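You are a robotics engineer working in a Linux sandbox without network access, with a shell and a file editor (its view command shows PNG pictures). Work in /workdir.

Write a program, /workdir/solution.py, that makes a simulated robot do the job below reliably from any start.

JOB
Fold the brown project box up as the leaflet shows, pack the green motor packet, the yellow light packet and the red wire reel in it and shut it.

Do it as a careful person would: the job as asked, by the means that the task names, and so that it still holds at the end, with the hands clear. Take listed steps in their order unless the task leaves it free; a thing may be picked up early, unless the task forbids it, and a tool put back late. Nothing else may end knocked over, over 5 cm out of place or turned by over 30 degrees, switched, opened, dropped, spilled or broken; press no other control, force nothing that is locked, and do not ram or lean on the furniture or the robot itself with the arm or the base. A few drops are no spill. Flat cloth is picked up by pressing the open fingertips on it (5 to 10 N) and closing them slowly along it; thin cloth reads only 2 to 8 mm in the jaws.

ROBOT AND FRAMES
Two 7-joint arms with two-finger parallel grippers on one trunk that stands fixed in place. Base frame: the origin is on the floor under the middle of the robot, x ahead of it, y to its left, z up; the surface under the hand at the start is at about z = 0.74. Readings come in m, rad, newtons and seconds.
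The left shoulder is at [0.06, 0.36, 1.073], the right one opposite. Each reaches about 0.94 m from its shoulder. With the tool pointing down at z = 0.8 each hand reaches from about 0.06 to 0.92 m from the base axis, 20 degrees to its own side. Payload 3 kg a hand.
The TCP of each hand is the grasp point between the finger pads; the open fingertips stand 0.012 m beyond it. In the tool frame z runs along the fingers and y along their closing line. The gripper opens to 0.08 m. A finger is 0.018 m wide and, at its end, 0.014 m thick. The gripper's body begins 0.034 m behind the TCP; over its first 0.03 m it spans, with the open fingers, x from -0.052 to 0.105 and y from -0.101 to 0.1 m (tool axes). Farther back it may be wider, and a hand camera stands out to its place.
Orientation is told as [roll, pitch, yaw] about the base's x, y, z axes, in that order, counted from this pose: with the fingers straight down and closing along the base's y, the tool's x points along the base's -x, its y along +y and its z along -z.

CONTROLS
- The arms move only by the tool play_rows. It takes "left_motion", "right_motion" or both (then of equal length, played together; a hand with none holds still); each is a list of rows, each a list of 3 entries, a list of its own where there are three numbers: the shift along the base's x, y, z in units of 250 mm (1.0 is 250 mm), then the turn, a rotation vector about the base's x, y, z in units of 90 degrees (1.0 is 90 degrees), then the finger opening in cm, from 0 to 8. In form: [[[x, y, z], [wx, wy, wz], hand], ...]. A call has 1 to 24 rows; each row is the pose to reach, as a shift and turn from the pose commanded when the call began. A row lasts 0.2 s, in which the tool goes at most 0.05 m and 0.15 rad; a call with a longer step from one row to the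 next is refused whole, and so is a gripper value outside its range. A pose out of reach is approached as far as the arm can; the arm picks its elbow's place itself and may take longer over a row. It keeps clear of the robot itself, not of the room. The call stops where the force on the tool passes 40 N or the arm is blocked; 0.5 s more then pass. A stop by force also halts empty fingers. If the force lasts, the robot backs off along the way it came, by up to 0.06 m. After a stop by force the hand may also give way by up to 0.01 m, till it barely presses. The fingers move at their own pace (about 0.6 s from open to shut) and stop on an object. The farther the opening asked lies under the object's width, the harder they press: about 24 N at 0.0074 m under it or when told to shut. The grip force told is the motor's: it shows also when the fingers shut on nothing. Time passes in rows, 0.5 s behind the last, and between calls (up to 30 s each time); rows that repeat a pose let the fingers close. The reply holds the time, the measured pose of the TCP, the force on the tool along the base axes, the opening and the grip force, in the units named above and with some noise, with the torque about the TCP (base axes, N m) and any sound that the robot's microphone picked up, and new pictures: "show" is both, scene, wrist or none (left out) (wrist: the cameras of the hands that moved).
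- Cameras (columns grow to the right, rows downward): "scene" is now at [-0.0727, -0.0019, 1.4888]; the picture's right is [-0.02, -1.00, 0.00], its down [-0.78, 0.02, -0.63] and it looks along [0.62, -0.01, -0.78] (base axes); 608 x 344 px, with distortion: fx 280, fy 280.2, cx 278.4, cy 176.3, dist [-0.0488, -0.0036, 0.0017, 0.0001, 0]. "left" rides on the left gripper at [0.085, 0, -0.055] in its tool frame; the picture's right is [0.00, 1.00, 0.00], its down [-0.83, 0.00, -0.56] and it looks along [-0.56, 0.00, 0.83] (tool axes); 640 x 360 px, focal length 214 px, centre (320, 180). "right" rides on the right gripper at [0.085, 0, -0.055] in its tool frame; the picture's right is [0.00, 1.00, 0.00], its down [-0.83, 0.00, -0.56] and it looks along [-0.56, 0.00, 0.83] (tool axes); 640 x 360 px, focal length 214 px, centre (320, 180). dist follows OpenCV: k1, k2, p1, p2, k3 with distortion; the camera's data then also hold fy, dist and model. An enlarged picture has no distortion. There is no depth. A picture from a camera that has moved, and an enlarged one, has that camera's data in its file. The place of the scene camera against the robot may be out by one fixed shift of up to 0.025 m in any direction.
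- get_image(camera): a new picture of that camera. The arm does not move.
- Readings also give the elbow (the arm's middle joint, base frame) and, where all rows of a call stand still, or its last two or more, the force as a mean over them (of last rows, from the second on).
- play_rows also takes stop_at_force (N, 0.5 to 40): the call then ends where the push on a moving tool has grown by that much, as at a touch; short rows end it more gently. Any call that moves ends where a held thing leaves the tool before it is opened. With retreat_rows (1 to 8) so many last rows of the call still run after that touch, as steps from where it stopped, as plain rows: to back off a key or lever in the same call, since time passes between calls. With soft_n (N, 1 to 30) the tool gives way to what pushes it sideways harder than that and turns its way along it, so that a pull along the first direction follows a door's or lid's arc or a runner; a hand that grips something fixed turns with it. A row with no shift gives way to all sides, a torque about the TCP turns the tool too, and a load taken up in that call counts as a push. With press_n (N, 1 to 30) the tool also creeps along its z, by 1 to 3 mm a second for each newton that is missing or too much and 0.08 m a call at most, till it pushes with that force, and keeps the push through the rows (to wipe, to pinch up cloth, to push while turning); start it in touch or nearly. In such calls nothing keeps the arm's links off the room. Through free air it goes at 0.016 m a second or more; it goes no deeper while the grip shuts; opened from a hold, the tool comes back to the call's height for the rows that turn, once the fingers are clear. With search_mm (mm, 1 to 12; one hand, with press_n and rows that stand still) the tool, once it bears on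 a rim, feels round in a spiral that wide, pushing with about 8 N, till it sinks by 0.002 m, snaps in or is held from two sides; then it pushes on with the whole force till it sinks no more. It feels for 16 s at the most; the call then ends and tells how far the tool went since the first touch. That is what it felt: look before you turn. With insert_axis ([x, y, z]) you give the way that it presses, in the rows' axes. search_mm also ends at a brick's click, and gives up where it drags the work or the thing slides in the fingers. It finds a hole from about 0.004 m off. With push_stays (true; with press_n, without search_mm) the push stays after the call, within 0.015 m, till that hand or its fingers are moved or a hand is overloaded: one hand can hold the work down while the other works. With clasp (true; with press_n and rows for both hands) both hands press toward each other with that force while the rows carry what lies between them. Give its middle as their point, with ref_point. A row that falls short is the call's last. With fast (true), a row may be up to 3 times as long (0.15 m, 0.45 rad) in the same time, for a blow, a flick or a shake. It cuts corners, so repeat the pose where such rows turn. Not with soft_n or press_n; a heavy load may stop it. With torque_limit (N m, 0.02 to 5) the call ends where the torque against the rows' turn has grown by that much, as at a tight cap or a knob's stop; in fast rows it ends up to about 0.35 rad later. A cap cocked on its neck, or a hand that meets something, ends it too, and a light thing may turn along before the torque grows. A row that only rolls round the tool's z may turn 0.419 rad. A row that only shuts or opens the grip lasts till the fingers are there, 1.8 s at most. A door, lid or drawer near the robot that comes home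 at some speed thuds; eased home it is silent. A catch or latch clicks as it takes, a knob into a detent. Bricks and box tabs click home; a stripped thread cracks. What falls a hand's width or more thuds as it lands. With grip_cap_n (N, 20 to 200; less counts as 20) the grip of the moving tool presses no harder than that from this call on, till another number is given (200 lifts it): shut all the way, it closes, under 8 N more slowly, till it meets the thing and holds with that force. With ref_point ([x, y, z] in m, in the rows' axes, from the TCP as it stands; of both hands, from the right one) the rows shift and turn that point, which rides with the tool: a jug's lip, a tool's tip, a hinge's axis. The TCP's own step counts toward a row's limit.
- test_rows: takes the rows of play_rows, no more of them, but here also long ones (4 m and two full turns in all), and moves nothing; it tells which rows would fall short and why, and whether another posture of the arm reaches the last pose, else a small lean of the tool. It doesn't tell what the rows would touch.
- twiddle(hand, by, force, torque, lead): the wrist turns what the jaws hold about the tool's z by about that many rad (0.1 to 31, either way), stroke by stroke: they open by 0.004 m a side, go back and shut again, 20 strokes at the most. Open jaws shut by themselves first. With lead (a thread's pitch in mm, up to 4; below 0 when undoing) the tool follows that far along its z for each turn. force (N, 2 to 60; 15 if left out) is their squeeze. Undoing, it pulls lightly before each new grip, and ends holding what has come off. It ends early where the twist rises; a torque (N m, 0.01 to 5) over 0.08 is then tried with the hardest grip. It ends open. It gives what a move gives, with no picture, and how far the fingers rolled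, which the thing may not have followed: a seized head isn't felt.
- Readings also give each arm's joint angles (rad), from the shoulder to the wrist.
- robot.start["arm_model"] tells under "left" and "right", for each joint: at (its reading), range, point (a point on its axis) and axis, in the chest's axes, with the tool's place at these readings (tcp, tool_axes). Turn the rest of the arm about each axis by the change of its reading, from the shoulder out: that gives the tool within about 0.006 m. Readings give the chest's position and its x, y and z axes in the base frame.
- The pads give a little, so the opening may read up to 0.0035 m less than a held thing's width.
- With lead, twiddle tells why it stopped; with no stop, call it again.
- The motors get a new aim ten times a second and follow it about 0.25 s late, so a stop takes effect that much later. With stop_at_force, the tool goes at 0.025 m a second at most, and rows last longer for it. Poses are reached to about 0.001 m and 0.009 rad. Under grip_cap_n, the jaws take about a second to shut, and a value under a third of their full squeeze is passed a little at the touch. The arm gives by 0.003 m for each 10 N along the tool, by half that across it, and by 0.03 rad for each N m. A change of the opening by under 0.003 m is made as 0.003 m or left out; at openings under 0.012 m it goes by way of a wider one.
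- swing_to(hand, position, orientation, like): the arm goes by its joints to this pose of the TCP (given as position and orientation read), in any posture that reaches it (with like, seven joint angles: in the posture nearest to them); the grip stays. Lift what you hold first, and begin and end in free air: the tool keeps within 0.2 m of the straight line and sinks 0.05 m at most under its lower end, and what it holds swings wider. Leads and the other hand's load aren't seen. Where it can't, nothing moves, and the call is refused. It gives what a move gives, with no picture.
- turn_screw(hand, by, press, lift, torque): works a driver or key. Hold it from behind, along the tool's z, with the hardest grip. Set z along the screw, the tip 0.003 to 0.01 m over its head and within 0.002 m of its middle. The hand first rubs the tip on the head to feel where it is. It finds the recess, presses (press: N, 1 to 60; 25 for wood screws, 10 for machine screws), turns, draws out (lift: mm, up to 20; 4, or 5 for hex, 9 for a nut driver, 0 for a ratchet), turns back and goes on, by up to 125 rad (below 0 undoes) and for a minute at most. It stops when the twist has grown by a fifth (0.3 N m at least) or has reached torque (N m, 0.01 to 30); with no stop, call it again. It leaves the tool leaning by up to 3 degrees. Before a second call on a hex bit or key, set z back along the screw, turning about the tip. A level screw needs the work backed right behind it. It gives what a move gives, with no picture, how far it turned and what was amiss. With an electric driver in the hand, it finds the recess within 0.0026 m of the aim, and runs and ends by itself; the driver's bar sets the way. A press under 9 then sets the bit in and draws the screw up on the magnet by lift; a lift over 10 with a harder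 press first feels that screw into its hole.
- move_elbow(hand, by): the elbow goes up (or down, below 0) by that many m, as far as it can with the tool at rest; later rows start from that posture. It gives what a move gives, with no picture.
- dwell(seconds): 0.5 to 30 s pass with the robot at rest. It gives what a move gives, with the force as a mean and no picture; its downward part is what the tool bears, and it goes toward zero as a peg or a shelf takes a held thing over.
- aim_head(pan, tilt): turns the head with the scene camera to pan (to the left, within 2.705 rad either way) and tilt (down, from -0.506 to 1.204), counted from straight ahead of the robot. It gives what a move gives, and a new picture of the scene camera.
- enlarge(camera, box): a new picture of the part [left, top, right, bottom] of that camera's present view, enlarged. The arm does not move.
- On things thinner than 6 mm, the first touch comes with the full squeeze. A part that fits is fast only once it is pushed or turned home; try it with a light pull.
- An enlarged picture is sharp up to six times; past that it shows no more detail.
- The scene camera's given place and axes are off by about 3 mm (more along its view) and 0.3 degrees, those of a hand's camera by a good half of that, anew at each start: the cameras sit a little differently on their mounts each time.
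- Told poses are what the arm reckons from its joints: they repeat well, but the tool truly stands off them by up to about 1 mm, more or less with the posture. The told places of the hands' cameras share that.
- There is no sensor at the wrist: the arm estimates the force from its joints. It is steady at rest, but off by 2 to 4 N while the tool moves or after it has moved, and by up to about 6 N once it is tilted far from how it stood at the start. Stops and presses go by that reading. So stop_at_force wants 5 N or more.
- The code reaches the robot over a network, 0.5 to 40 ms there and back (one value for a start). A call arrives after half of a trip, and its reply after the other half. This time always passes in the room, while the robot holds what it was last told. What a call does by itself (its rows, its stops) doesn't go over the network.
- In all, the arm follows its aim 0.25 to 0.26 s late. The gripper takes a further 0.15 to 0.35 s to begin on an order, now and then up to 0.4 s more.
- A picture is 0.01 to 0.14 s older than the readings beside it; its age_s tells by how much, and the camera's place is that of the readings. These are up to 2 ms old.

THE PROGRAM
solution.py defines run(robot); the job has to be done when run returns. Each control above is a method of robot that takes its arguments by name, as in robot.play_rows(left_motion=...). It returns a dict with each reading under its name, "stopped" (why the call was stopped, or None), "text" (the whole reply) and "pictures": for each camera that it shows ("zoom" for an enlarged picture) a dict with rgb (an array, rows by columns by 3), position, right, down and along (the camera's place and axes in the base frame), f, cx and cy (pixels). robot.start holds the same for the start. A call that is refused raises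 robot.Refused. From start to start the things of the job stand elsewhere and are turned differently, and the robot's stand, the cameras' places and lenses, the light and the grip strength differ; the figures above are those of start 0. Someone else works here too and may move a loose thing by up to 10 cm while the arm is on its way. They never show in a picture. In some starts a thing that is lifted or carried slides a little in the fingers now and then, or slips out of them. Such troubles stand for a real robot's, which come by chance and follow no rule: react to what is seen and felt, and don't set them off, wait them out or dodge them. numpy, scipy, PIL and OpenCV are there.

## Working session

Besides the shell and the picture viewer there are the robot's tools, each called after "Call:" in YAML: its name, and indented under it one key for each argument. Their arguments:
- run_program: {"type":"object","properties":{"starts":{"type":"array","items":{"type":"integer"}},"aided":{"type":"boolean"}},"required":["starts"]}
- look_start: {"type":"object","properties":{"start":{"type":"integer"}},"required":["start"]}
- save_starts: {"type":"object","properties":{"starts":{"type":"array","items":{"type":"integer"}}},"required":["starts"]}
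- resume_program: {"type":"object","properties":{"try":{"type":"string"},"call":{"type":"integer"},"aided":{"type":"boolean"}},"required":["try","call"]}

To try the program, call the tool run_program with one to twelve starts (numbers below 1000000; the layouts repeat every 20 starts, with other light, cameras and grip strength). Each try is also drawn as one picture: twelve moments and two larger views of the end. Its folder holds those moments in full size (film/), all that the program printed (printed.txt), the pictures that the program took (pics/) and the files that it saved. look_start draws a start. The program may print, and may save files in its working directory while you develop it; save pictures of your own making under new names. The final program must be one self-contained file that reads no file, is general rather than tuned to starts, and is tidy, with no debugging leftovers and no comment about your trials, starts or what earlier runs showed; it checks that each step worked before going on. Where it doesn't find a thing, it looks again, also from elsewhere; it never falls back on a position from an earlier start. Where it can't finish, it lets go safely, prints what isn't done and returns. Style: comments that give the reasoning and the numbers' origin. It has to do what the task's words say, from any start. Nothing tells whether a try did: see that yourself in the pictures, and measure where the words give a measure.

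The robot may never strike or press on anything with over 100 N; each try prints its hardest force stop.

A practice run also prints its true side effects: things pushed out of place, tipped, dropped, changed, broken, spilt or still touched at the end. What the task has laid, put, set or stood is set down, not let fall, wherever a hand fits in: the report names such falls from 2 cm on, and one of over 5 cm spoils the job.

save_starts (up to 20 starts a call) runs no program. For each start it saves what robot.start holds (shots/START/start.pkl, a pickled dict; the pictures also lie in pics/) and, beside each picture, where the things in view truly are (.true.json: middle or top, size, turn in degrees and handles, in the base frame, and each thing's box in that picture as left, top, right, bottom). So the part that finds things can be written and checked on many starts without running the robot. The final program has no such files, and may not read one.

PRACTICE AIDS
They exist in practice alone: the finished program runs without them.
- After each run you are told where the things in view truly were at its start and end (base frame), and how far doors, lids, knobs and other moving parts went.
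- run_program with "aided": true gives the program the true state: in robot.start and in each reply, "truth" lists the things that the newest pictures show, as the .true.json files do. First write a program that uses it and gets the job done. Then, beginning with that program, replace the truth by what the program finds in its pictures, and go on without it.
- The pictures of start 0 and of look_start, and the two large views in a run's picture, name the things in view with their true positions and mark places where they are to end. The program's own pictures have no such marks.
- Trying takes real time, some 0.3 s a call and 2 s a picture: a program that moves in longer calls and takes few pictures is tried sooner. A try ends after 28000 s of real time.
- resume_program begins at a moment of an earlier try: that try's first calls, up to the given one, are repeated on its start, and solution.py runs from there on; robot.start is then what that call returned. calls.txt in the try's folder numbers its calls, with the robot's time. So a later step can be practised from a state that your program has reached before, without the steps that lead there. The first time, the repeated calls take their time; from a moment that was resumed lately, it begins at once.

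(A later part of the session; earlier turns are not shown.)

```bash
cd /workdir && cat src/f_bench.py src/h_job.py
```

```text
# ---------------------------------------------------------------- keeping track

class Bench:
    """What is known of the box and the things, and the looks and holds that keep it true."""

    def __init__(self, robot):
        self.arms = Arms(robot)
        self.fix = {camera: np.zeros(6) for camera in ('scene', *SIDE)}
        self.scene = self.table_hue = None
        self.box = Frame(550, 0, 0)     # only says where to look first: in front of the robot
        self.angles, self.locked = {}, set()
        self.found = {}
        self.held = None                # (hand, spot on the box, the hand's pose, the box's frame)

    def picture(self, camera):
        return View(self.arms.call('get_image', camera=camera)['pictures'][camera], self.fix[camera])

    def close_up(self, points, margin):
        """An enlarged scene picture that holds these points and `margin` mm around them."""
        uv, size = self.scene.project(points, self.fix['scene']), np.array(self.scene.light.shape[::-1])
        half = size * min(0.5, ((np.ptp(uv, axis=0) / 2 + margin * self.scene.scale(points.mean(0))) / size).max())
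        middle = np.clip((uv.min(0) + uv.max(0)) / 2, half, size - half)
        box = [int(v) for v in np.r_[middle - half, middle + half]]
        return View(self.arms.call('enlarge', camera='scene', box=box)['pictures']['zoom'], self.fix['scene'])

    def stand_back(self, *hands):
        """These hands, or both, go where they hide least of the table, higher than the open lid."""
        self.arms.travel(200, **{hand: Frame(450, 400 * SIDE[hand], 0).pose(0, 0, 230, ACROSS[hand], 80)
                                 for hand in hands or SIDE})

    def step_aside(self, *hands, high=70):
        """These hands go to their own sides of the box, out of the camera's and each other's way."""
        x, y, _ = self.box.point(0, MIDDLE)
        places = {hand: Frame(max(x - 20, 430), y, 0).pose(0, 290 * SIDE[hand], 100, ACROSS[hand], 80) for hand in hands}
        self.arms.travel(high, **places)
        # The elbows have to stay out, or the wrists would meet over the box.
        for hand in hands:
            if not 90 < self.arms.elbow_out(hand) < 260:
                self.arms.spread(hand)
                self.arms.travel(100, **{hand: places[hand]})

    def find_box(self, before=None):
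        """Seeks the box all over the table. A fold that went amiss lies between its aim and `before`."""
        self.stand_back()
        self.scene = self.picture('scene')
        top = TopView(self.scene)
        guesses = [self.angles]
        if before not in (None, self.angles):
            guesses += [{name: t * a + (1 - t) * before.get(name, 0) for name, a in self.angles.items()} for t in (0.5, 0)]
        box, share, angles = max(((*top.box(guess, self.box.point(0, MIDDLE)), guess) for guess in guesses), key=lambda fit: fit[1])
        if share < 0.55:
            raise Upset('the box is not to be seen')
        self.table_hue, self.angles = top.table_hue, angles
        self.box = self.box_view(box, 70).place(box, self.angles, self.loose(), (25, 15, 8, 4))[0]

    def calibrate(self):
        """Fits the three cameras' mounts, and the flat blank's place, to five pictures of the blank.

        The scene camera may be out by 25 mm, the hands' by 2 mm; as each hand looks from two
        directions, its own error doesn't pass for a shift of the blank."""
        def scene_picture():
            return 'scene', self.close_up(np.vstack(box_solids(self.box, {})), 40)
        middle = Frame(*self.box.point(0, MIDDLE)[:2], 0)
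        views = [scene_picture()]
        for x, y, turn in ((0, 110, 90), (-90, 130, 0)):
            self.arms.travel(220, **{hand: middle.pose(x, side * y, 220, -side * turn, 80) for hand, side in SIDE.items()})
            self.arms.wait(0.5)
            views += [(hand, self.picture(hand)) for hand in SIDE]
        # A second scene picture shows whether the blank lay still meanwhile.
        self.stand_back()
        views.append(scene_picture())
        first = {camera: 3 + 6 * k for k, camera in enumerate(self.fix)}
        x, shares = align([(view, view.brown, lambda x, k=first[camera]: x[k:k + 6]) for camera, view in views],
                          lambda x: box_solids(Frame(*x[:3]), {}), [*self.box.c[:2], self.box.yaw] + [0] * 18,
                          [30, 30, 5] + [14] * 3 + [0.004] * 3 + ([1.5] * 3 + [0.002] * 3) * 2, (35, 25, 15, 8, 4, 3, 3))
        if shares.min() < 0.45:
            raise Upset('the pictures of the blank disagree')
        self.box = Frame(*x[:3])
        self.fix = {camera: x[k:k + 6] for camera, k in first.items()}

    def loose(self):
        return [name for name in self.angles if name not in self.locked]

    def box_view(self, frame, margin=25):
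        return BoxView(self.close_up(np.vstack(box_solids(frame, self.angles)), margin), self.table_hue)

    def look(self, *creases):
        """Takes the box's place, and the angles of these creases, from a close-up."""
        self.follow()
        seen, box, angles = self.box_view(self.box, 45 if creases else 25), self.box, dict(self.angles)
        for reaches in ((10, 6) if self.held else (20, 10, 6), (4, 3)):
            for name in creases:
                angles = seen.crease(box, angles, name)
            box, share = seen.place(box, angles, self.loose(), reaches)
        # The hands hide much of a box that is being taken hold of. Else it is lost if 20 cm2 are amiss.
        if (creases or not self.held) and (share < 0.35 or seen.misfit(box, angles, slack=4) > 2000):
            raise Upset('the box is not where it was')
        self.angles = angles
        if share >= 0.35:
            self.box = box
            if self.held:
                self.held = (*self.held[:2], self.arms.pose(self.held[0]), box)

    def follow(self):
        """The hand that holds the box gives way by some mm to the other's push, and the box with it."""
        if self.held:
            hand, _, then, box = self.held
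            now = self.arms.pose(hand)
            turn = np.degrees(rotvec(now.R @ then.R.T)[2])
            self.box = Frame(*(now.p + about('z', turn) @ (box.c - then.p))[:2], box.yaw + turn)

    def hold(self, hand, x, y, lean, o=80, top=3):
        """Pins the box with both fingertips on a level face at height `top`.

        The wrist leans away from the other hand's work. An aim 8.5 mm too deep presses with some 24 N."""
        def pose(z):
            return self.box.pose(x, y, top + z, ACROSS[hand], o, ly=lean, ref=(0, HALF * np.sign(lean)))
        spot = (x, y, lean)
        if self.held and self.held[:2] == (hand, spot) and np.linalg.norm(self.arms.pose(hand).p - pose(0).p) < 3:
            return
        self.release()
        self.arms.travel(62, **{hand: pose(14)})
        self.look()
        self.arms.move(hand, [pose(z) for z in (10, 4, 2, 0, -2, -4, -6, -7.5, -8.5, -8.5)])
        if self.arms.lag(hand)[2] < 4:
            raise Upset('the fingers found nothing to hold down')
        self.held = (hand, spot, self.arms.pose(hand), self.box)
        self.look()

    def hold_front(self, y=-52.5, lean=-33):
        """The right hand pins the box by the top of the finished front wall, from Y = -57 to -48."""
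        self.hold('right', 0, y, lean, top=46)

    def release(self, back=0):
        """The holding hand eases off, rises and goes `back` to its own side."""
        if self.held:
            self.follow()
            hand, self.held = self.held[0], None
            q = self.arms.aim[hand]
            self.arms.move(hand, [moved(q, z=z) for z in (2, 5, 8, 12)] + [moved(q, y=SIDE[hand] * back, z=20 + back / 8)])

    def let_go(self):
        """Frees both hands after an upset, the holding one last."""
        holder, self.held = self.held and self.held[0], None
        for hand in sorted(SIDE, key=lambda hand: hand == holder):
            for _ in range(3):
                self.arms.sync(hand)
                q = self.arms.aim[hand]._replace(o=min(80, self.arms.pose(hand).o + 12))
                try:
                    self.arms.move(hand, [q] * 2 + [moved(q, z=z) for z in (3, 10, max(10, TABLE + 110 - q.p[2]))])
                    break
                except Upset:
                    continue
        for hand in sorted(self.arms.cramped):
            with suppress(Upset):
                self.arms.untangle(hand)

    def attempt(self, what, step, *creases, tries=5):
        """Repeats step(number of the try) till it reports that it has worked."""
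        upset, before = False, None
        for number in range(tries):
            try:
                if upset:
                    self.let_go()
                    self.find_box(before)
                    self.look(*creases)
                upset, before = False, dict(self.angles)
                if step(number):
                    return
                print(f'Not yet able to {what}.')
            except Upset as trouble:
                print(f'While trying to {what}: {trouble}.')
                upset = True
        raise GiveUp(what)


# ---------------------------------------------------------------- the job

SWEEP = 262         # the turning blank reaches 207 from its middle, a packet 35 from its own; 20 to spare
# The fingertips' heights. A thing may slip out, and must then fall by less than 50 mm.
GRIP = 4            # over the underside of a thing that they hold
LOW = 38            # for carrying over the other things, which are 20 high, even if it slides by 14
OVER_WALL = 53      # for carrying over the walls, which are 45.5 high


class Job(Folder):
    def __init__(self, robot):
        super().__init__(robot)
        self.top = self.edge = self.room = self.work = None
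        self.load = None                # (hand, the thing that it holds, its pose where it took it)

    def floor(self, point):
        """The height of what a thing lies on there: the box's floor or the table."""
        return 3.0 * np.all(abs(self.box.local(point)[:2]) < [89, 56])

    def spot(self, item):
        """Finds the thing with the scene camera: where it last was, or else anywhere on the table."""
        def seek(near, within):
            self.found[item] = find_item(self.close_up(near[None], within), item, near, 1.6 * within, self.floor(near))
            return self.found[item]
        if self.found.get(item) and seek(self.found[item].frame.c, 140):
            return self.found[item]
        self.stand_back()
        for x, y in ((x, y) for x in (0, 250, -200) for y in (0, 300, -300)):
            if seek(self.box.point(0, MIDDLE) + [x, y, 0], 190):
                return self.found[item]
        raise Upset(f'the {item.name} is not to be seen')

    def survey(self, number):
        self.find_box()
        self.calibrate()
        self.top = TopView(self.picture('scene'))
        self.edge, self.room = self.top.room(self.box, [self.spot(item).frame.c for item in ITEMS])
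        # The hands reach out to these lines round the blank, whose floor has to lie well on the table.
        lines = np.vstack([[0, MIDDLE] + 245 * unit(np.linspace(-40, 50, 12)).T]
                          + [np.linspace((-60, y), (110, y), 12) for y in (-270, 330)])
        places = self.top.xy[(self.top.xy[..., 0] > self.edge + 120) & (abs(self.top.xy[..., 1] + 50) < 100)]
        room = self.room[tuple(np.moveaxis(self.top.cell(places[:, None] + lines), -1, 0))].min(1)
        # From the arm model: the wrists' places for the near wing, the far wing and the near side, and
        # how far from its shoulder a wrist has to be for the arm neither to meet itself nor to be stretched.
        near_wing, far_wing, near_side = (np.linalg.norm(places + wrist - SHOULDER * [1, side], axis=1)
                                          for wrist, side in (((-210, 235), 1), ((225, 190), 1), ((-155, -32), -1)))
        wanting = np.maximum([300 - near_wing, far_wing - 735, 320 - near_side, 8 - room, 25 - room], 0)
        # All else being equal, both arms work most at ease round x = 525 and y = -50.
        cost = [3, 3, 2, 6, 1] @ wanting + np.linalg.norm((places - [525, -50]) * [0.2, 0.1], axis=1)
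        self.work = Frame(*places[cost.argmin()], 0)
        return True

    def out_of_the_way(self, xy, spare=0):
        """Whether these places are clear of the blank as it slides to its work place and turns."""
        return np.all([np.linalg.norm(xy - frame.point(0, MIDDLE)[:2], axis=-1) > SWEEP + spare
                       for frame in (self.box, self.work)], 0)

    def free_place(self, item, hand, near, allowed):
        """The allowed place on the table nearest to `near` where that hand can set the thing down."""
        xy = self.top.xy
        cost = np.linalg.norm(xy - near[:2], axis=2) + 1000 * ~allowed
        # The hand needs more room behind a thing than beside it: the leaflet stands high.
        cost += 20 * np.maximum(50 - np.minimum(self.room, np.roll(self.room, -20, 0)), 0)
        cost += 20 * np.maximum(self.edge + 45 - xy[..., 0], 0)
        # Pointing down, a hand reaches from 370 to 750 mm from its shoulder with ease.
        cost += 20 * np.maximum(abs(np.linalg.norm(xy - SHOULDER * [1, SIDE[hand]], axis=2) - 560) - 190, 0)
        for other in set(ITEMS) - {item}:
            cost += 20 * np.maximum(90 - np.linalg.norm(xy - self.found[other].frame.c[:2], axis=2), 0)
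        return xy[np.unravel_index(cost.argmin(), cost.shape)]

    def lower(self, hand, q):
        """Goes straight down onto q, feeling its way. Returns by how much it was stopped short."""
        height = self.arms.aim[hand].p[2] - q.p[2]
        touched = self.arms.move(hand, [moved(q, z=z) for z in np.linspace(height, 0, 2 + int(height / 5))[1:]], stop_at_force=8)
        return self.arms.pose(hand).p[2] - q.p[2] if touched else 0

    def grip(self, item, hand, number):
        """Takes the thing across its width, low down: it may slide by 10 mm and still be held."""
        found = self.spot(item)
        self.stand_back(OTHER[hand])

        def over(z):
            # Of the two ways round, the one is taken that has the camera away from the other hand.
            turn = wrap(2 * found.frame.yaw, ACROSS[hand]) / 2 if found.size[0] > found.size[1] else ACROSS[hand]
            floor = self.floor(found.frame.c)
            return Frame(*found.frame.c[:2], turn).pose(0, 0, floor + z, 0, found.size[1] + (9 if floor else 22 - 4 * number))
        # Someone may move the thing while the hand is on its way, so it looks till nothing has changed.
        for _ in range(4):
            if np.linalg.norm(found.frame.c[:2] - SHOULDER * [1, SIDE[hand]]) > 820:
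                raise Upset(f'the {item.name} is out of reach')
            self.arms.travel(70, **{hand: over(62)})
            seen, before = find_item(self.picture(hand), item, found.frame.c, 150, self.floor(found.frame.c)), found
            if not seen:
                self.stand_back(hand)
            found = self.found[item] = seen or self.spot(item)
            if seen and np.linalg.norm(found.frame.c - before.frame.c) < 12:
                break
        else:
            raise Upset(f'the hand does not see the {item.name}')
        self.arms.move(hand, [over(55)] + [over(found.size[2] + 8)] * (not self.floor(found.frame.c)))
        if self.lower(hand, over(GRIP)) > 4:
            raise Upset(f'the fingers came down on the {item.name}')
        for _ in range(2):
            self.arms.move(hand, [self.arms.aim[hand]._replace(o=0)])
        if not -6 < self.arms.pose(hand).o - found.size[1] < 4:
            raise Upset(f'the fingers missed the {item.name}')
        self.load = hand, item, self.arms.aim[hand]

    def lift_over_wall(self, x, y):
        """Raises the load over this place by the box, and sees that it has not slid, or it would catch."""
        hand, item, q = self.load
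        before, (frame, size) = self.picture(hand), self.found[item]
        self.arms.travel(LOW, **{hand: moved(q, z=OVER_WALL - GRIP - 3) if self.floor(q.p)
                                 else self.box.pose(x, y, OVER_WALL, ACROSS[hand])})
        if drift(before, self.picture(hand), item_solid(frame, size, self.floor(q.p))) > 4:
            raise Upset('the thing has slid in the fingers')

    def set_down(self, q, high):
        """Takes the load to q, with the fingertips `high` over the table, lets go of it there and rises."""
        hand = self.load[0]
        self.arms.travel(high, **{hand: moved(q, z=TABLE + high - q.p[2])})
        # A thing that has slid touches early, but by less than the fingers' hold on it.
        if self.lower(hand, moved(q, z=-0.5)) > 16:
            raise Upset('something is in the way')
        self.unload()
        q = self.arms.aim[hand]._replace(o=self.arms.pose(hand).o + 7)
        self.arms.move(hand, [q])
        self.arms.move(hand, [q] + [moved(q, z=z) for z in (5, 20, 55)])

    def unload(self):
        """The thing is to be sought under the hand from now on."""
        (hand, item, _), self.load = self.load, None
        self.found[item] = self.found[item]._replace(frame=Frame(*self.arms.pose(hand).p[:2], 0))

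    def let_go(self):
        """What a hand still holds is first put back where it was taken."""
        if self.load and self.arms.pose(self.load[0]).o > 10:
            with suppress(Upset):
                self.set_down(self.load[2], OVER_WALL)
        if self.load:
            self.unload()
        super().let_go()

    def make_room(self, number):
        for item in ITEMS:
            if not self.out_of_the_way(self.spot(item).frame.c[:2]):
                hand = 'left' if self.found[item].frame.c[1] > self.box.point(0, MIDDLE)[1] else 'right'
                self.grip(item, hand, number)
                place = self.free_place(item, hand, self.found[item].frame.c, self.out_of_the_way(self.top.xy, 10))
                self.set_down(Frame(*place, 0).pose(0, 0, GRIP, ACROSS[hand] / 2), LOW)
        self.stand_back()
        return all(self.out_of_the_way(self.spot(item).frame.c[:2]) for item in ITEMS)

    def turn_blank(self, number):
        """Turns and slides the blank to its work place, squeezed between the backs of two fingers."""
        def hands(slid, turned, x, z):
            yaw = (1 - turned) * self.box.yaw
            middle = slid * self.work.point(0, MIDDLE) + (1 - slid) * self.box.point(0, MIDDLE)
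            frame = Frame(*(middle - MIDDLE * about('z', yaw)[:, 1])[:2], yaw)
            return {hand: frame.pose(side * way * (x + BACK), 25 + 10 * side, z, ACROSS[hand], ly=12 * side, ref=(0, HALF * side))
                    for hand, side in SIDE.items()}

        def eased(steps):
            """Shares from 0 to 1 that set off and end gently, so that the arms keep in step."""
            return (1 - cosd(np.linspace(0, 180, 3 + int(steps))[1:])) / 2

        def play(rows):
            self.arms.play({hand: [hands(*row)[hand] for row in rows] for hand in SIDE})
        self.look()
        way = 1 if self.box.yaw > 0 else -1
        self.arms.travel(90, **hands(0, 0, 143, 20))
        self.look()
        # The sides' edges lie at 131.5. Pressed in by 3.5 mm each and raised a little, they don't slip.
        low = CLEAR[number % len(CLEAR)]
        play([(0, 0, 143, 8), (0, 0, 143, 3), (0, 0, 139, low + 1)] + [(0, 0, x, low) for x in (135, 132, 130, 128)])
        # It slides first, so that the corners sweep where there is room.
        distance = np.linalg.norm(self.box.point(0, MIDDLE) - self.work.point(0, MIDDLE))
        play([(0, 0, 128, 2), (0, 0, 128, 4)] + [(share, 0, 128, 4) for share in eased(distance / 10)])
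        play([(1, share, 128, 4) for share in eased(abs(self.box.yaw) / 5)])
        play([(1, 1, x, z) for x, z in ((128, 2.5), (128, 1.5), (132, 1.5), (138, 2.5), (138, 70))])
        self.box = self.work
        self.step_aside(*SIDE)
        self.look()
        return abs(self.box.yaw) < 7 and np.linalg.norm(self.box.c - self.work.c) < 12 + 4 * number

    def in_front(self, xy, spare=0):
        """Whether these places lie before the front wall, with room for the right hand's fingers."""
        return (xy - self.box.c[:2]) @ self.box.R[:2, 1] < -95 - spare

    def bring_round(self, number):
        """Once the lid is up it bars the left hand's way, so all things go to the right one's side."""
        self.release()
        for item in ITEMS:
            if not self.in_front(self.spot(item).frame.c[:2]):
                self.grip(item, 'left', number)
                place = self.free_place(item, 'left', self.box.point(item.slot[0], -120), self.in_front(self.top.xy, 20))
                self.lift_over_wall(item.slot[0], 100)
                self.set_down(Frame(*place, 0).pose(0, 0, GRIP, ACROSS['left']), OVER_WALL)
                self.step_aside('left')
        self.step_aside('right')
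        self.look()
        return all(self.in_front(self.spot(item).frame.c[:2]) for item in ITEMS)

    def packed(self, item, slack):
        """Whether the thing lies flat in its slot."""
        self.step_aside('right')
        self.look()
        frame, size = self.spot(item)
        return size == item.size and np.linalg.norm(frame.c - self.box.point(*item.slot)) < slack

    def pack(self, item, number):
        self.release()
        if not self.packed(item, 7 + 3 * number):
            self.grip(item, 'right', number)
            self.lift_over_wall(item.slot[0], -100)
            self.look()
            self.set_down(self.box.pose(*item.slot, 3 + GRIP, ACROSS['right']), OVER_WALL)
            return self.packed(item, 7 + 3 * number)
        return True

    def check_packing(self, number):
        return all(self.floor(self.spot(item).frame.c) or self.pack(item, number) for item in ITEMS)

    def steps(self):
        """(what, step, the creases that it moves), in the leaflet's order."""
        yield 'find the blank and the things', self.survey
        yield 'clear the table round the blank', self.make_room
        yield 'turn the blank', self.turn_blank
        for end in (1, -1):
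            yield f'fold the {END[end]}side', partial(self.fold_side, end), END[end] + 'side'
        for end in END:
            yield f'fold the {END[end]}front ear', partial(self.fold_ear, end, -1), END[end] + 'side', END[end] + 'front ear'
        yield 'raise the front wall', self.raise_front_wall, 'front wall'
        yield 'lock the front wall', self.roll_front_wall, 'front wall', 'wall top', 'inner wall'
        for end in END:
            yield f'fold the {END[end]}back ear', partial(self.fold_ear, end, 1), END[end] + 'back ear'
        yield 'bring the things round to the front', self.bring_round
        yield 'raise the back wall', self.raise_back_wall, 'lid', 'back wall'
        for end in END:
            yield f'fold the {END[end]}wing', partial(self.fold_wing, end), 'lid', 'back wall', END[end] + 'wing'
        yield 'fold the flap', self.fold_flap, 'lid', 'back wall', 'flap'
        for item in ITEMS:
            yield f'pack the {item.name}', partial(self.pack, item)
        yield 'see that all is packed', self.check_packing
        yield 'shut the box', self.shut, 'lid', 'back wall'


def run(robot):
    job = Job(robot)
    steps = list(job.steps())
    try:
        while steps:
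            job.attempt(*steps[0])
            steps.pop(0)
    except GiveUp:
        print('Not done: ' + '; '.join(step[0] for step in steps) + '.')
        job.let_go()
    try:
        job.stand_back()
    except Upset as trouble:
        print(f'The hands could not stand back: {trouble}.')
```

```bash
cd /workdir && cat src/d_find.py; cat dev/hook.py; cat dev/build; cat dev/lg; cat dev/x5.py; ls; ls runs 2>/dev/null | tail -20
```

```text
# ---------------------------------------------------------------- finding things

# Hues are log(red / green) and log(green / blue). The card's is given against the table's.
CARD_HUE = np.array([0.15, 0.18])
MIDDLE = 44.0       # Y of the flat blank's middle


def card_and_table(hue):
    """Where hues, counted from the table's, are those of card and of bare table. Card that lies
    in the shade of card is up to twice as brown; the robot is grey, so less brown than the table."""
    brown = hue @ CARD_HUE / (CARD_HUE @ CARD_HUE)
    off = abs(hue @ [CARD_HUE[1], -CARD_HUE[0]]) / np.linalg.norm(CARD_HUE)
    return (brown > 0.5) & (brown < 2.4) & (off < 0.1), (abs(brown) < 0.27) & (off < 0.05), brown < -0.35


class BoxView:
    """A picture of the box, to be held against the model."""

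    def __init__(self, view, table_hue):
        self.view = view
        self.card, self.bare, robot = card_and_table(view.hue - table_hue)
        self.patches = ndimage.label(self.card)[0]
        self.brown = np.where(ndimage.binary_opening(robot), np.nan, view.brown)
        self.cut = self.brown - view.light / 2      # cut edges are both browner and darker than faces
        self.plain = np.minimum(self.brown, (table_hue + CARD_HUE).sum())       # without the dark seams

    def misfit(self, frame, angles, slack=0):
        """The area (mm2) where card shows in place of table or table in place of card, leaving out
        what lies within `slack` pixels of the model's outline. Brown that hangs together with
        nothing in that outline, as the leaflet's drawings, is not the box's."""
        cover = silhouette(self.view, box_solids(frame, angles))
        kernel = np.ones((2 * slack + 1,) * 2, np.uint8)
        ours = np.bincount(self.patches[self.card & (cover > 0)], minlength=self.patches.max() + 1) > 0
        wrong = self.bare & (cv2.erode(cover, kernel) > 0) | ours[self.patches] & (cv2.dilate(cover, kernel) == 0)
        return wrong.sum() / self.view.scale(frame.c) ** 2

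    def cut_edges(self, frame, angles, name):
        """The length (mm) over which that panel's edges lie on lines that look like cut edges."""
        total, scale = 0.0, self.view.scale(frame.c)
        uv = self.view.project(box_solids(frame, angles)[list(PANELS).index(name)].reshape(2, -1, 3).mean(0))
        for a, b in zip(uv, np.roll(uv, -1, 0)):
            length = np.linalg.norm(b - a)
            pieces = int(length / scale / 8)      # the flutes make a dash every 8 mm or so
            if pieces:
                line = np.linspace(a, b, 8 * pieces).reshape(pieces, 8, 2)
                normal = (b - a)[::-1] * [1, -1] / length
                left, on, right = (View.sample(self.cut, line + 3.2 * scale * d * normal).mean(1) for d in (-1, 0, 1))
                total += 8 * np.nansum(np.clip((on - np.maximum(left, right)) / 0.2, 0, 1))
        return total

    def crease(self, frame, angles, name):
        """The angles with that crease's fitted anew. The lid's direction shows much better than the
        back wall's, so it is kept while that is tried."""
        def turned(angle):
            lid = angles.get('lid', 0) + (angles.get(name, 0) - angle) * (name == 'back wall')
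            return {**angles, 'lid': lid, name: angle}

        def fit(angle):
            # Where a panel shows only by its edge, the angle that was expected wins a near tie.
            score = -self.misfit(frame, turned(angle)) / 10 - 0.15 * abs(angle - angles.get(name, 0))
            # Once the lid is down, the seams round it would pass for its edges.
            return score + (self.cut_edges(frame, turned(angle), name) if angles.get('lid', 0) < 70 else 0)
        rough = max(np.arange(-14 if name.endswith(' ear') else 0, 126, 2.0), key=fit)
        return turned(max(rough + np.arange(-1.5, 2, 0.5), key=fit))

    def place(self, frame, angles, loose, reaches):
        """The box's frame, with the `loose` creases left some play, and the share of its outline that fits."""
        def shape(x):
            return box_solids(Frame(*x[:3]), {**angles, **dict(zip(loose, x[3:]))})
        x, share = align([(self.view, self.plain if reaches[0] > 5 else self.brown, lambda x: self.view.fix)], shape,
                         [*frame.c[:2], frame.yaw, *map(angles.get, loose)],
                         [reaches[0], reaches[0], reaches[0] / 2] + [3] * len(loose), reaches)
        return Frame(*x[:3]), share[0]


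class TopView:
    """The table as seen from straight above, with rows along x and columns along y."""
    STEP = 4.0

    def __init__(self, view):
        x, y = np.meshgrid(np.arange(120, 1100, self.STEP), np.arange(-700, 700, self.STEP), indexing='ij')
        self.xy, self.eye = np.dstack([x, y]), view.place
        uv = view.project(np.dstack([x, y, np.full_like(x, TABLE)]))
        hue = np.nan_to_num(view.sample(view.hue, uv), nan=9.0)
        light = np.nan_to_num(view.sample(ndimage.gaussian_filter(view.light, 1), uv))
        # Most of what lies in front of the robot is bare table, so the commonest hue is its hue.
        ahead = (abs(x - 570) < 200) & (abs(y) < 380)
        self.table_hue = np.median(hue[ahead], 0)
        for _ in range(6):
            like = np.linalg.norm(hue - self.table_hue, axis=2) < 0.07
            self.table_hue = hue[like & ahead].mean(0)
        self.card = card_and_table(hue - self.table_hue)[0]
        # The floor has the table's hue but little more than half its brightness.
        self.bare = card_and_table(ndimage.gaussian_filter(hue - self.table_hue, (1, 1, 0)))[1] & (
            light > np.median(light[like & ahead]) - 0.3)

    def cell(self, point):
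        cell = np.round((np.asarray(point)[..., :2] - self.xy[0, 0]) / self.STEP).astype(int)
        return np.clip(cell, 0, np.array(self.card.shape) - 1)

    def cover(self, frame, angles):
        """The cells that the box hides from the camera."""
        mask = np.zeros(self.card.shape, np.uint8)
        for corners in box_solids(frame, angles):
            shadow = self.eye + (corners - self.eye) * (TABLE - self.eye[2]) / (corners[:, 2:] - self.eye[2])
            cv2.fillConvexPoly(mask, cv2.convexHull(self.cell(shadow)[:, ::-1].astype(np.int32)), 1)
        return mask > 0

    def box(self, angles, near):
        """The box's rough place, by matching the shape that it would show at `near`, and the share
        of that shape that matches."""
        best, half = (0.0, None), 62
        row, column = self.cell(near)
        card = np.pad(self.card, half).astype(np.float32)
        for yaw in range(0, 360, 5):
            shift = about('z', yaw)[:2, 1] * MIDDLE
            mask = np.pad(self.cover(Frame(*(self.xy[row, column] - shift), yaw), angles), half)
            mask = mask[row:row + 2 * half + 1, column:column + 2 * half + 1]
            pattern = 2.0 * mask - ndimage.binary_dilation(mask, iterations=5)
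            score = cv2.matchTemplate(card, pattern.astype(np.float32), cv2.TM_CCORR) / mask.sum()
            if score.max() > best[0]:
                best = (score.max(), Frame(*(self.xy[np.unravel_index(score.argmax(), score.shape)] - shift), yaw))
        return best[::-1]

    def room(self, frame, spots):
        """The x of the table's front edge and, for each cell, how far it is from the other edges
        and from all but the job's things (below zero: how far within them)."""
        ours = self.cover(frame, {})
        for spot in spots:
            ours |= np.linalg.norm(self.xy - spot[:2], axis=2) < 45
        table = ndimage.binary_opening(self.bare, iterations=2)
        # The things' shadows count as table too.
        parts, _ = ndimage.label(table | ndimage.binary_dilation(ours, iterations=4))
        free = parts == parts[tuple(self.cell(frame.c))]
        edge = ((free & table).sum(1) > 200 / self.STEP).argmax()
        free[:edge + 4] = True
        free = ndimage.binary_closing(np.pad(free, 2, 'edge'), iterations=2)[2:-2, 2:-2]
        # The table's front face and its rounded edge show as the first 20 mm.
        return self.xy[edge, 0, 0] + 20, self.STEP * (ndimage.distance_transform_edt(free) - ndimage.distance_transform_edt(~free))


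# A thing's pixels are those whose hue, weighed by `tint`, passes `least`: about halfway between its
# own and those of card and table. The slots keep 4 mm between things, fingers and walls.
Item = namedtuple('Item', 'name size tint least slot')
ITEMS = (Item('green motor packet', (58, 38, 20), (-1.0, 0.0), 0.15, (37, -13)),
         Item('yellow light packet', (55, 36, 18), (-0.3, 1.0), 0.5, (-37, -13)),
         Item('red wire reel', (42, 42, 20), (1.0, -0.6), 0.27, (0, 32)))
Found = namedtuple('Found', 'frame size')       # the frame's X runs along the thing's length


def item_solid(frame, size, floor):
    if size[0] == size[1]:
        # Only the reel's label and wire are red; its white flanges stand 3 mm beyond them.
        outline = (size[0] / 2 - 3) * unit(np.arange(0, 360, 30)).T
    else:
        outline = whole((size[0] / 2, -size[1] / 2), (size[0] / 2, size[1] / 2))
    return frame.place(slab(outline, size[2]) + [0, 0, floor])


def overlap(a, b):
    """Shared area over joint area of two convex outlines."""
    a, b = (cv2.convexHull(np.float32(points)) for points in (a, b))
    shared = cv2.intersectConvexConvex(a, b)[0]
    return shared / max(cv2.contourArea(a) + cv2.contourArea(b) - shared, 1.0)


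def find_item(view, item, near, within, floor=0.0):
    """The thing of that colour and shape that lies within this distance of `near`, or None."""
    tints = {other: view.hue @ np.float32(other.tint) - other.least for other in ITEMS}
    tint = tints[item]
    # Near black, hues are mere grain; and blue would pass for green.
    mask = (tint > 0) & (tint == np.max(list(tints.values()), 0)) & (view.light > 2.6) & (view.hue[..., 1] > -0.12)
    gap = max(1, round(3 * view.scale(near)))           # bridges the lettering
    parts, _ = ndimage.label(ndimage.binary_dilation(ndimage.binary_opening(mask), iterations=gap))
    length, width, height = item.size
    lying = [item.size] if length == width else [item.size, (length, height, width)]
    best = (0.6, None)
    for k, window in enumerate(ndimage.find_objects(parts), 1):
        pixels = np.argwhere(mask[window] & (parts[window] == k))[:, ::-1] + [window[1].start, window[0].start]
        if len(pixels) < 15 or pixels.min() < 2 or (pixels + 2 >= mask.shape[::-1]).any():
            continue
        hull = cv2.convexHull(np.float32(pixels))[:, 0]
        middle = (hull.min(0) + hull.max(0)) / 2
        for size in lying:
            place = view.on_plane(middle, TABLE + floor + size[2] / 2)
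            if np.linalg.norm((place - near)[:2]) > within:
                continue
            for yaw in range(0, 180, 10):
                frame = Frame(*place[:2], yaw)
                # A packet is taken to stand on its side only where that fits clearly better.
                score = overlap(hull, view.project(item_solid(frame, size, floor))) - 0.08 * (size != item.size)
                if score > best[0]:
                    best = (score, Found(frame, size))
    if best[1] is None:
        return None
    frame, size = best[1]
    x, _ = align([(view, tint, lambda x: view.fix)], lambda x: [item_solid(Frame(*x), size, floor)],
                 [*frame.c[:2], frame.yaw], (3, 3, 8), (4, 3, 2), 0.2)
    return Found(Frame(*x), size)


def drift(before, after, solid, reach=24):
    """By how many mm the lettering on this solid has moved from one picture to the next."""
    a, b = (np.tanh(30 * (ndimage.gaussian_filter(view.light, 1) - ndimage.gaussian_filter(view.light, 2.5)))
            for view in (before, after))
    inside = ndimage.binary_erosion(silhouette(before, [solid]), iterations=4)
    rows, columns = ndimage.find_objects(inside.astype(int))[0]
    window = np.pad(b, reach)[rows.start:rows.stop + 2 * reach, columns.start:columns.stop + 2 * reach]
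    score = cv2.matchTemplate(window, (a * inside)[rows, columns], cv2.TM_CCORR)
    return np.linalg.norm(np.subtract(np.unravel_index(score.argmax(), score.shape), reach)) / before.scale(solid.mean(0))




# ================= development hook (not part of the final program)
import pickle, zlib, base64, os
np.set_printoptions(precision=1, suppress=True, linewidth=250)
OURS = ['brown project box'] + [i.name for i in ITEMS]
class Dev: n = 0; truth = {}; fresh = set(); log = open('log.txt', 'w'); t = 0; job = None; frm = None
def L(*a): print('#%d t%.0f' % (Dev.n, Dev.t), *a, file=Dev.log, flush=True)
def tname(n): return 'brown project box ' + n.replace('near wing', 'left lid wing').replace('far wing', 'right lid wing').replace('near ', 'left ').replace('far ', 'right ').replace('flap', 'lid flap')
def ab(n): return {'floor': 'FL', 'flap': 'Fp', 'lid': 'Li', 'far wing': 'fW', 'near wing': 'nW'}.get(n) or ''.join(w[0] if w in ('near', 'far') else w[0].upper() for w in n.split())
def tangles(): return {n: Dev.truth[tname(n)]['now'] for n in PANELS if tname(n) in Dev.truth}
def tbox():
    b = Dev.truth.get('brown project box')
    return b and Frame(b['centre'][0] * 1000, b['centre'][1] * 1000, b['yaw'])
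def note(r):
    Dev.t = r.get('time_s', Dev.t); Dev.fresh = set()
    for t in r.get('truth') or []:
        old = Dev.truth.get(t['name'])
        if old and t['name'] in OURS and np.linalg.norm(np.subtract(t['centre'], old['centre'])) > .02 and min(np.linalg.norm(np.subtract(t['centre'], Dev.job.arms.readings[h + '_position'])) for h in SIDE) > .05 and 'inside' not in t['name']:
            L('MOVED', t['name'], old['centre'], t['centre'])
        Dev.truth[t['name']] = t; Dev.fresh.add(t['name'])
_call = Arms.call
def call(self, control, **a):
    r = _call(self, control, **a); Dev.n += 1; note(r)
    if r.get('stopped'): L('STOP', r['stopped'][:110], hands())
    for l in r['text'].split('\n'):
        if l.startswith('heard'): L(l[:100])
    if control == 'play_rows':
        for l in r['text'].split('\n'):
            if not re.match(r'(left_|right_|chest|head|time_s|heard|stopped|truth|(left|right) joints allow|played|nothing|stops so far)', l) and l.strip(): L('TEXT', l[:300])
    if VERBOSE and control in ('play_rows', 'dwell'): L('   ', hands(), angs(), joints(self) if VERBOSE > 1 else '')
    return r
Arms.call = call
_play = Arms.play
def joints(self): return ' '.join('%s[%s] e%s' % (h[0], I(np.degrees(self.readings[h + '_joint angles'])), I(1000 * np.array(self.readings[h + '_elbow']))) for h in SIDE)
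def play(self, ways, **k):
    try: return _play(self, ways, **k)
    except Upset as u:
        if 'short' in str(u):
            L('SHORT', hands(), 'lag', [I(self.lag(h)) for h in ways], joints(self))
            try: L('TEST', self.robot.test_rows(**{h + '_motion': [[[0, 0, 0], [0, 0, 0], self.aim[h].o / 10]] for h in ways})['text'][:400]); Dev.n += 1
            except Exception as e: L('TEST', e)
        raise
Arms.play = play
I = lambda v: ','.join('%d' % round(x) for x in v)
def hands():
    j = Dev.job; F = tbox() or j.box
    return ' '.join('%s %s o%.0f F%s' % (h[0], I(F.local(j.arms.pose(h).p)), j.arms.pose(h).o, I(np.array(j.arms.readings[h + '_contact_force']) @ F.R)) for h in SIDE)
def angs(): return ' '.join('%s%.0f' % (ab(n), a) for n, a in tangles().items() if abs(a) > 1.5 and not (n in Dev.job.locked and abs(a - 90) < 3.5))
def err():
    j = Dev.job; T = tbox()
    return 'box %s y%.1f' % (I(j.box.c[:2]), j.box.yaw) + (' e%s %.1f' % (T.local(j.box.c)[:2], wrap(j.box.yaw - T.yaw)) + (' TILT%g' % Dev.truth['brown project box']['tilt'] if Dev.truth['brown project box']['tilt'] else '') if T else '')
_place = BoxView.place
def place(self, frame, angles, loose, reaches):
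    r = _place(self, frame, angles, loose, reaches); Dev.share = r[1]; Dev.mis = self.misfit(r[0], angles, 4); return r
BoxView.place = place
_look = Bench.look
def look(self, *creases):
    self.follow(); before = dict(box=(*self.box.c[:2], self.box.yaw), angles=dict(self.angles), loose=self.loose(), creases=creases, fix=self.fix['scene'], hue=self.table_hue, held=bool(self.held))
    try: _look(self, *creases)
    finally:
        T = tangles(); B = tbox()
        pickle.dump(dict(before, truth=T, tbox=B and (*B.c[:2], B.yaw)), open('look_%03d.pkl' % Dev.n, 'wb'))
        L('look', err(), 'sh%.2f mis%.0f' % (Dev.share, Dev.mis), ' '.join('%s=%.0f/%s' % (ab(n), self.angles.get(n, 0), '%.0f' % T[n] if n in T else '?') for n in creases), '|', angs() if creases else '')
Bench.look = look
_align = align
def align(views, *a, **k):
    x, s = _align(views, *a, **k)
    if len(views) > 3: L('calib', (100 * s).round(), x[3:6], x[6:9] * 1000, x[9:12], x[15:18])
    return x, s
_find = find_item
def find_item(view, item, near, within, floor=0.0):
    f = _find(view, item, near, within, floor); t = Dev.truth.get(item.name)
    L('find', item.name.split()[0], 'f%.0f' % view.picture['f'], f and '%s y%.0f h%d' % (I(f.frame.c[:2]), f.frame.yaw, f.size[2]), t and f and 'e%s %.0f' % (f.frame.c[:2] - np.array(t['centre'][:2]) * 1000, wrap(2 * (f.frame.yaw - t['yaw'])) / 2), t and 'z%.0f t%g' % (t['centre'][2] * 1000 - 740, t['tilt']))
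    return f
Job.find_item = staticmethod(find_item)
_edge = Folder.press_edge
def press_edge(self, *a):
    f = _edge(self, *a); L('edge felt %.1f' % f, hands()); return f
Folder.press_edge = press_edge
_print = print
def print(*a, **k):
    if 'file' not in k: L('PRINT', *a)
    _print(*a, **k)
_drift = drift
def drift(*a):
    d = _drift(*a); j = Dev.job; t = Dev.truth.get(j.load[1].name); L('drift %.1f' % d, t and 'hang %.1f' % (j.arms.pose(j.load[0]).p[2] - 1000 * t['foot_top_z'][0])); return d
def freeze(j):
    fr = lambda F: F and (*F.c[:2], F.yaw)
    return dict(n=Dev.n, t=Dev.t, fix=j.fix, hue=j.table_hue, box=fr(j.box), angles=j.angles, locked=j.locked, work=fr(j.work), edge=j.edge, room=None if j.room is None else np.clip(j.room, -100, 100).astype('i1'),
                found={i.name: (fr(f.frame), f.size) for i, f in j.found.items() if f}, held=j.held and (*j.held[:2], tuple(j.held[2]), fr(j.held[3])), aim={h: tuple(q) for h, q in j.arms.aim.items()}, clicks=j.arms.clicks,
                scene=j.scene and {k: v for k, v in j.scene.picture.items() if k != 'rgb'}, truth=Dev.truth)
def thaw(j, s):
    Dev.n = s['n']; Dev.truth = s['truth']; j.fix = s['fix']; j.table_hue = s['hue']; j.box = Frame(*s['box']); j.angles = s['angles']; j.locked = s['locked']; j.work = Frame(*s['work']); j.edge = s['edge']; j.room = s['room'].astype(float)
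    j.found = {i: Found(Frame(*s['found'][i.name][0]), s['found'][i.name][1]) for i in ITEMS if i.name in s['found']}
    j.held = s['held'] and (*s['held'][:2], Pose(*s['held'][2]), Frame(*s['held'][3])); j.arms.aim = {h: Pose(*q) for h, q in s['aim'].items()}; j.arms.clicks = s['clicks']
    j.scene = View(dict(s['scene'], rgb=np.full((344, 608, 3), 99, 'u1')), j.fix['scene']); j.top = TopView(j.scene)
_attempt = Bench.attempt
def attempt(self, what, *a, **k):
    if Dev.job is None:
        Dev.job = self; note(self.arms.readings)
        if STATES and self.arms.readings['time_s'] > 0:
            ss = [(pickle.loads(zlib.decompress(base64.b64decode(s))), w) for s, w in STATES]
            s, Dev.frm = min(ss, key=lambda sw: sum(np.linalg.norm(sw[0]['aim'][h][0] - self.arms.pose(h).p) for h in SIDE) + abs(sw[0].get('t', Dev.t) - Dev.t))
            thaw(self, s)
    if Dev.frm and Dev.frm not in what: return
    Dev.frm = None
    open('state_%03d_%s.b64' % (Dev.n, what.replace(' ', '_')), 'wb').write(base64.b64encode(zlib.compress(pickle.dumps(freeze(self)))))
    if UNTIL and UNTIL in what: L('END', err(), angs()); raise StopIteration
    L('==', what, joints(self.arms) if VERBOSE else ''); _attempt(self, what, *a, **k)
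    if 'things' in what: L('work', I(self.work.c[:2]), 'edge', self.edge, err())
Bench.attempt = attempt
_run = run
def run(robot):
    try: _run(robot)
    except StopIteration: return
    Dev.job.box_view(Dev.job.box, 60); B = tbox()
    L('FINAL', err(), angs(), B and [(I(B.local(np.array(t['centre']) * 1000)), t['tilt']) for t in [Dev.truth.get(i.name) for i in ITEMS] if t])
#!/usr/bin/env python3
# build [final] [until=WORDS] [from=RUNDIR:WORDS] [v] [extra=FILE]
import sys, glob, re
o=dict((a.split('=',1)+[1])[:2] for a in sys.argv[1:])
s=''.join(open(f).read() for f in sorted(glob.glob('/workdir/src/?_*.py')))
if 'final' not in o:
    states=[]
    for spec in o.get('from','').split(',') if 'from' in o else []:
        run,frm=spec.split(':'); f=sorted(glob.glob('/workdir/runs/%s/state_*%s*.b64'%(run,frm.replace(' ','_'))))[0]; states.append((open(f).read(),frm)); print(f)
    s+='\n\nSTATES=%r\nUNTIL=%r\nVERBOSE=%r\n'%(states,o.get('until'),int(o.get('v',0)))+open('/workdir/dev/hook.py').read()
    if 'extra' in o: s+=open('/workdir/dev/'+o['extra']).read()
compile(s,'solution.py','exec'); open('/workdir/solution.py','w').write(s); print(len(s.split('\n')),'lines')
#!/bin/bash
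# lg RUN START FROM TO
f=$(ls -d /workdir/runs/$1*_start$2)/log.txt
sed -n "/$3/,/${4:-NEVER}/p" $f | grep -v 'stops so far' | sed 's/stopped in //; s/the force on the tool //; s/(the readings are.*now //; s/; the commanded pose[^l]*l[i ]* l /  l /; s/PRINT While trying to /! /' | cut -c1-${W:-190}


def A(): return ' '.join('%s%.1f' % (ab(n), a) for n, a in tangles().items() if n in ('front wall', 'wall top', 'inner wall', 'near side', 'far side', 'near front ear', 'far front ear'))
def run(robot):
    j = Dev.job = Job(robot); note(j.arms.readings); a = j.arms
    s = pickle.loads(zlib.decompress(base64.b64decode(STATES[0][0]))); thaw(j, s); j.held = None
    for h in SIDE: a.aim[h] = a.pose(h)
    a.aim['left'] = a.aim['left']._replace(o=80); a.aim['right'] = a.aim['right']._replace(o=0)
    q = a.aim['right']; L('start', hands(), A())
    EXP(j, a, q)
def EXP(j, a, q):
    for z in (-2, -4, -6, -8, -10, -12, -14, -11):
        a.move('right', [moved(q, z=z)] * 2, pinching=True); L('down', z, hands(), A(), a.readings['right_grip_force'])
    a.move('right', [moved(q, z=-8)._replace(o=14)] * 6, pinching=True); L('ease', hands(), A())
    a.move('right', [moved(q, z=-8)._replace(o=30)] * 6, pinching=True); L('open', hands(), A())
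    a.move('right', [moved(q, z=50)._replace(o=30)] * 2, pinching=True); a.move('right', [moved(q, z=50)] * 4, pinching=True); L('up', hands(), A())
    for z in (54, 50, 48, 46, 44, 42, 40, 38, 37, 36, 35, 50):
        a.move('right', [j.box.pose(0, -53, z, 0, 0)] * 2); L('press', z, hands(), A())
dev
pics
runs
shots
solution.py
src
start0
076_start0
076_start1
076_start15
076_start2
076_start5
076_start7
077_start0
077_start1
077_start3
077_start4
077_start5
077_start6
078_start1
079_start5
080_start1
080_start10
080_start19
080_start4
080_start5
080_start6
```

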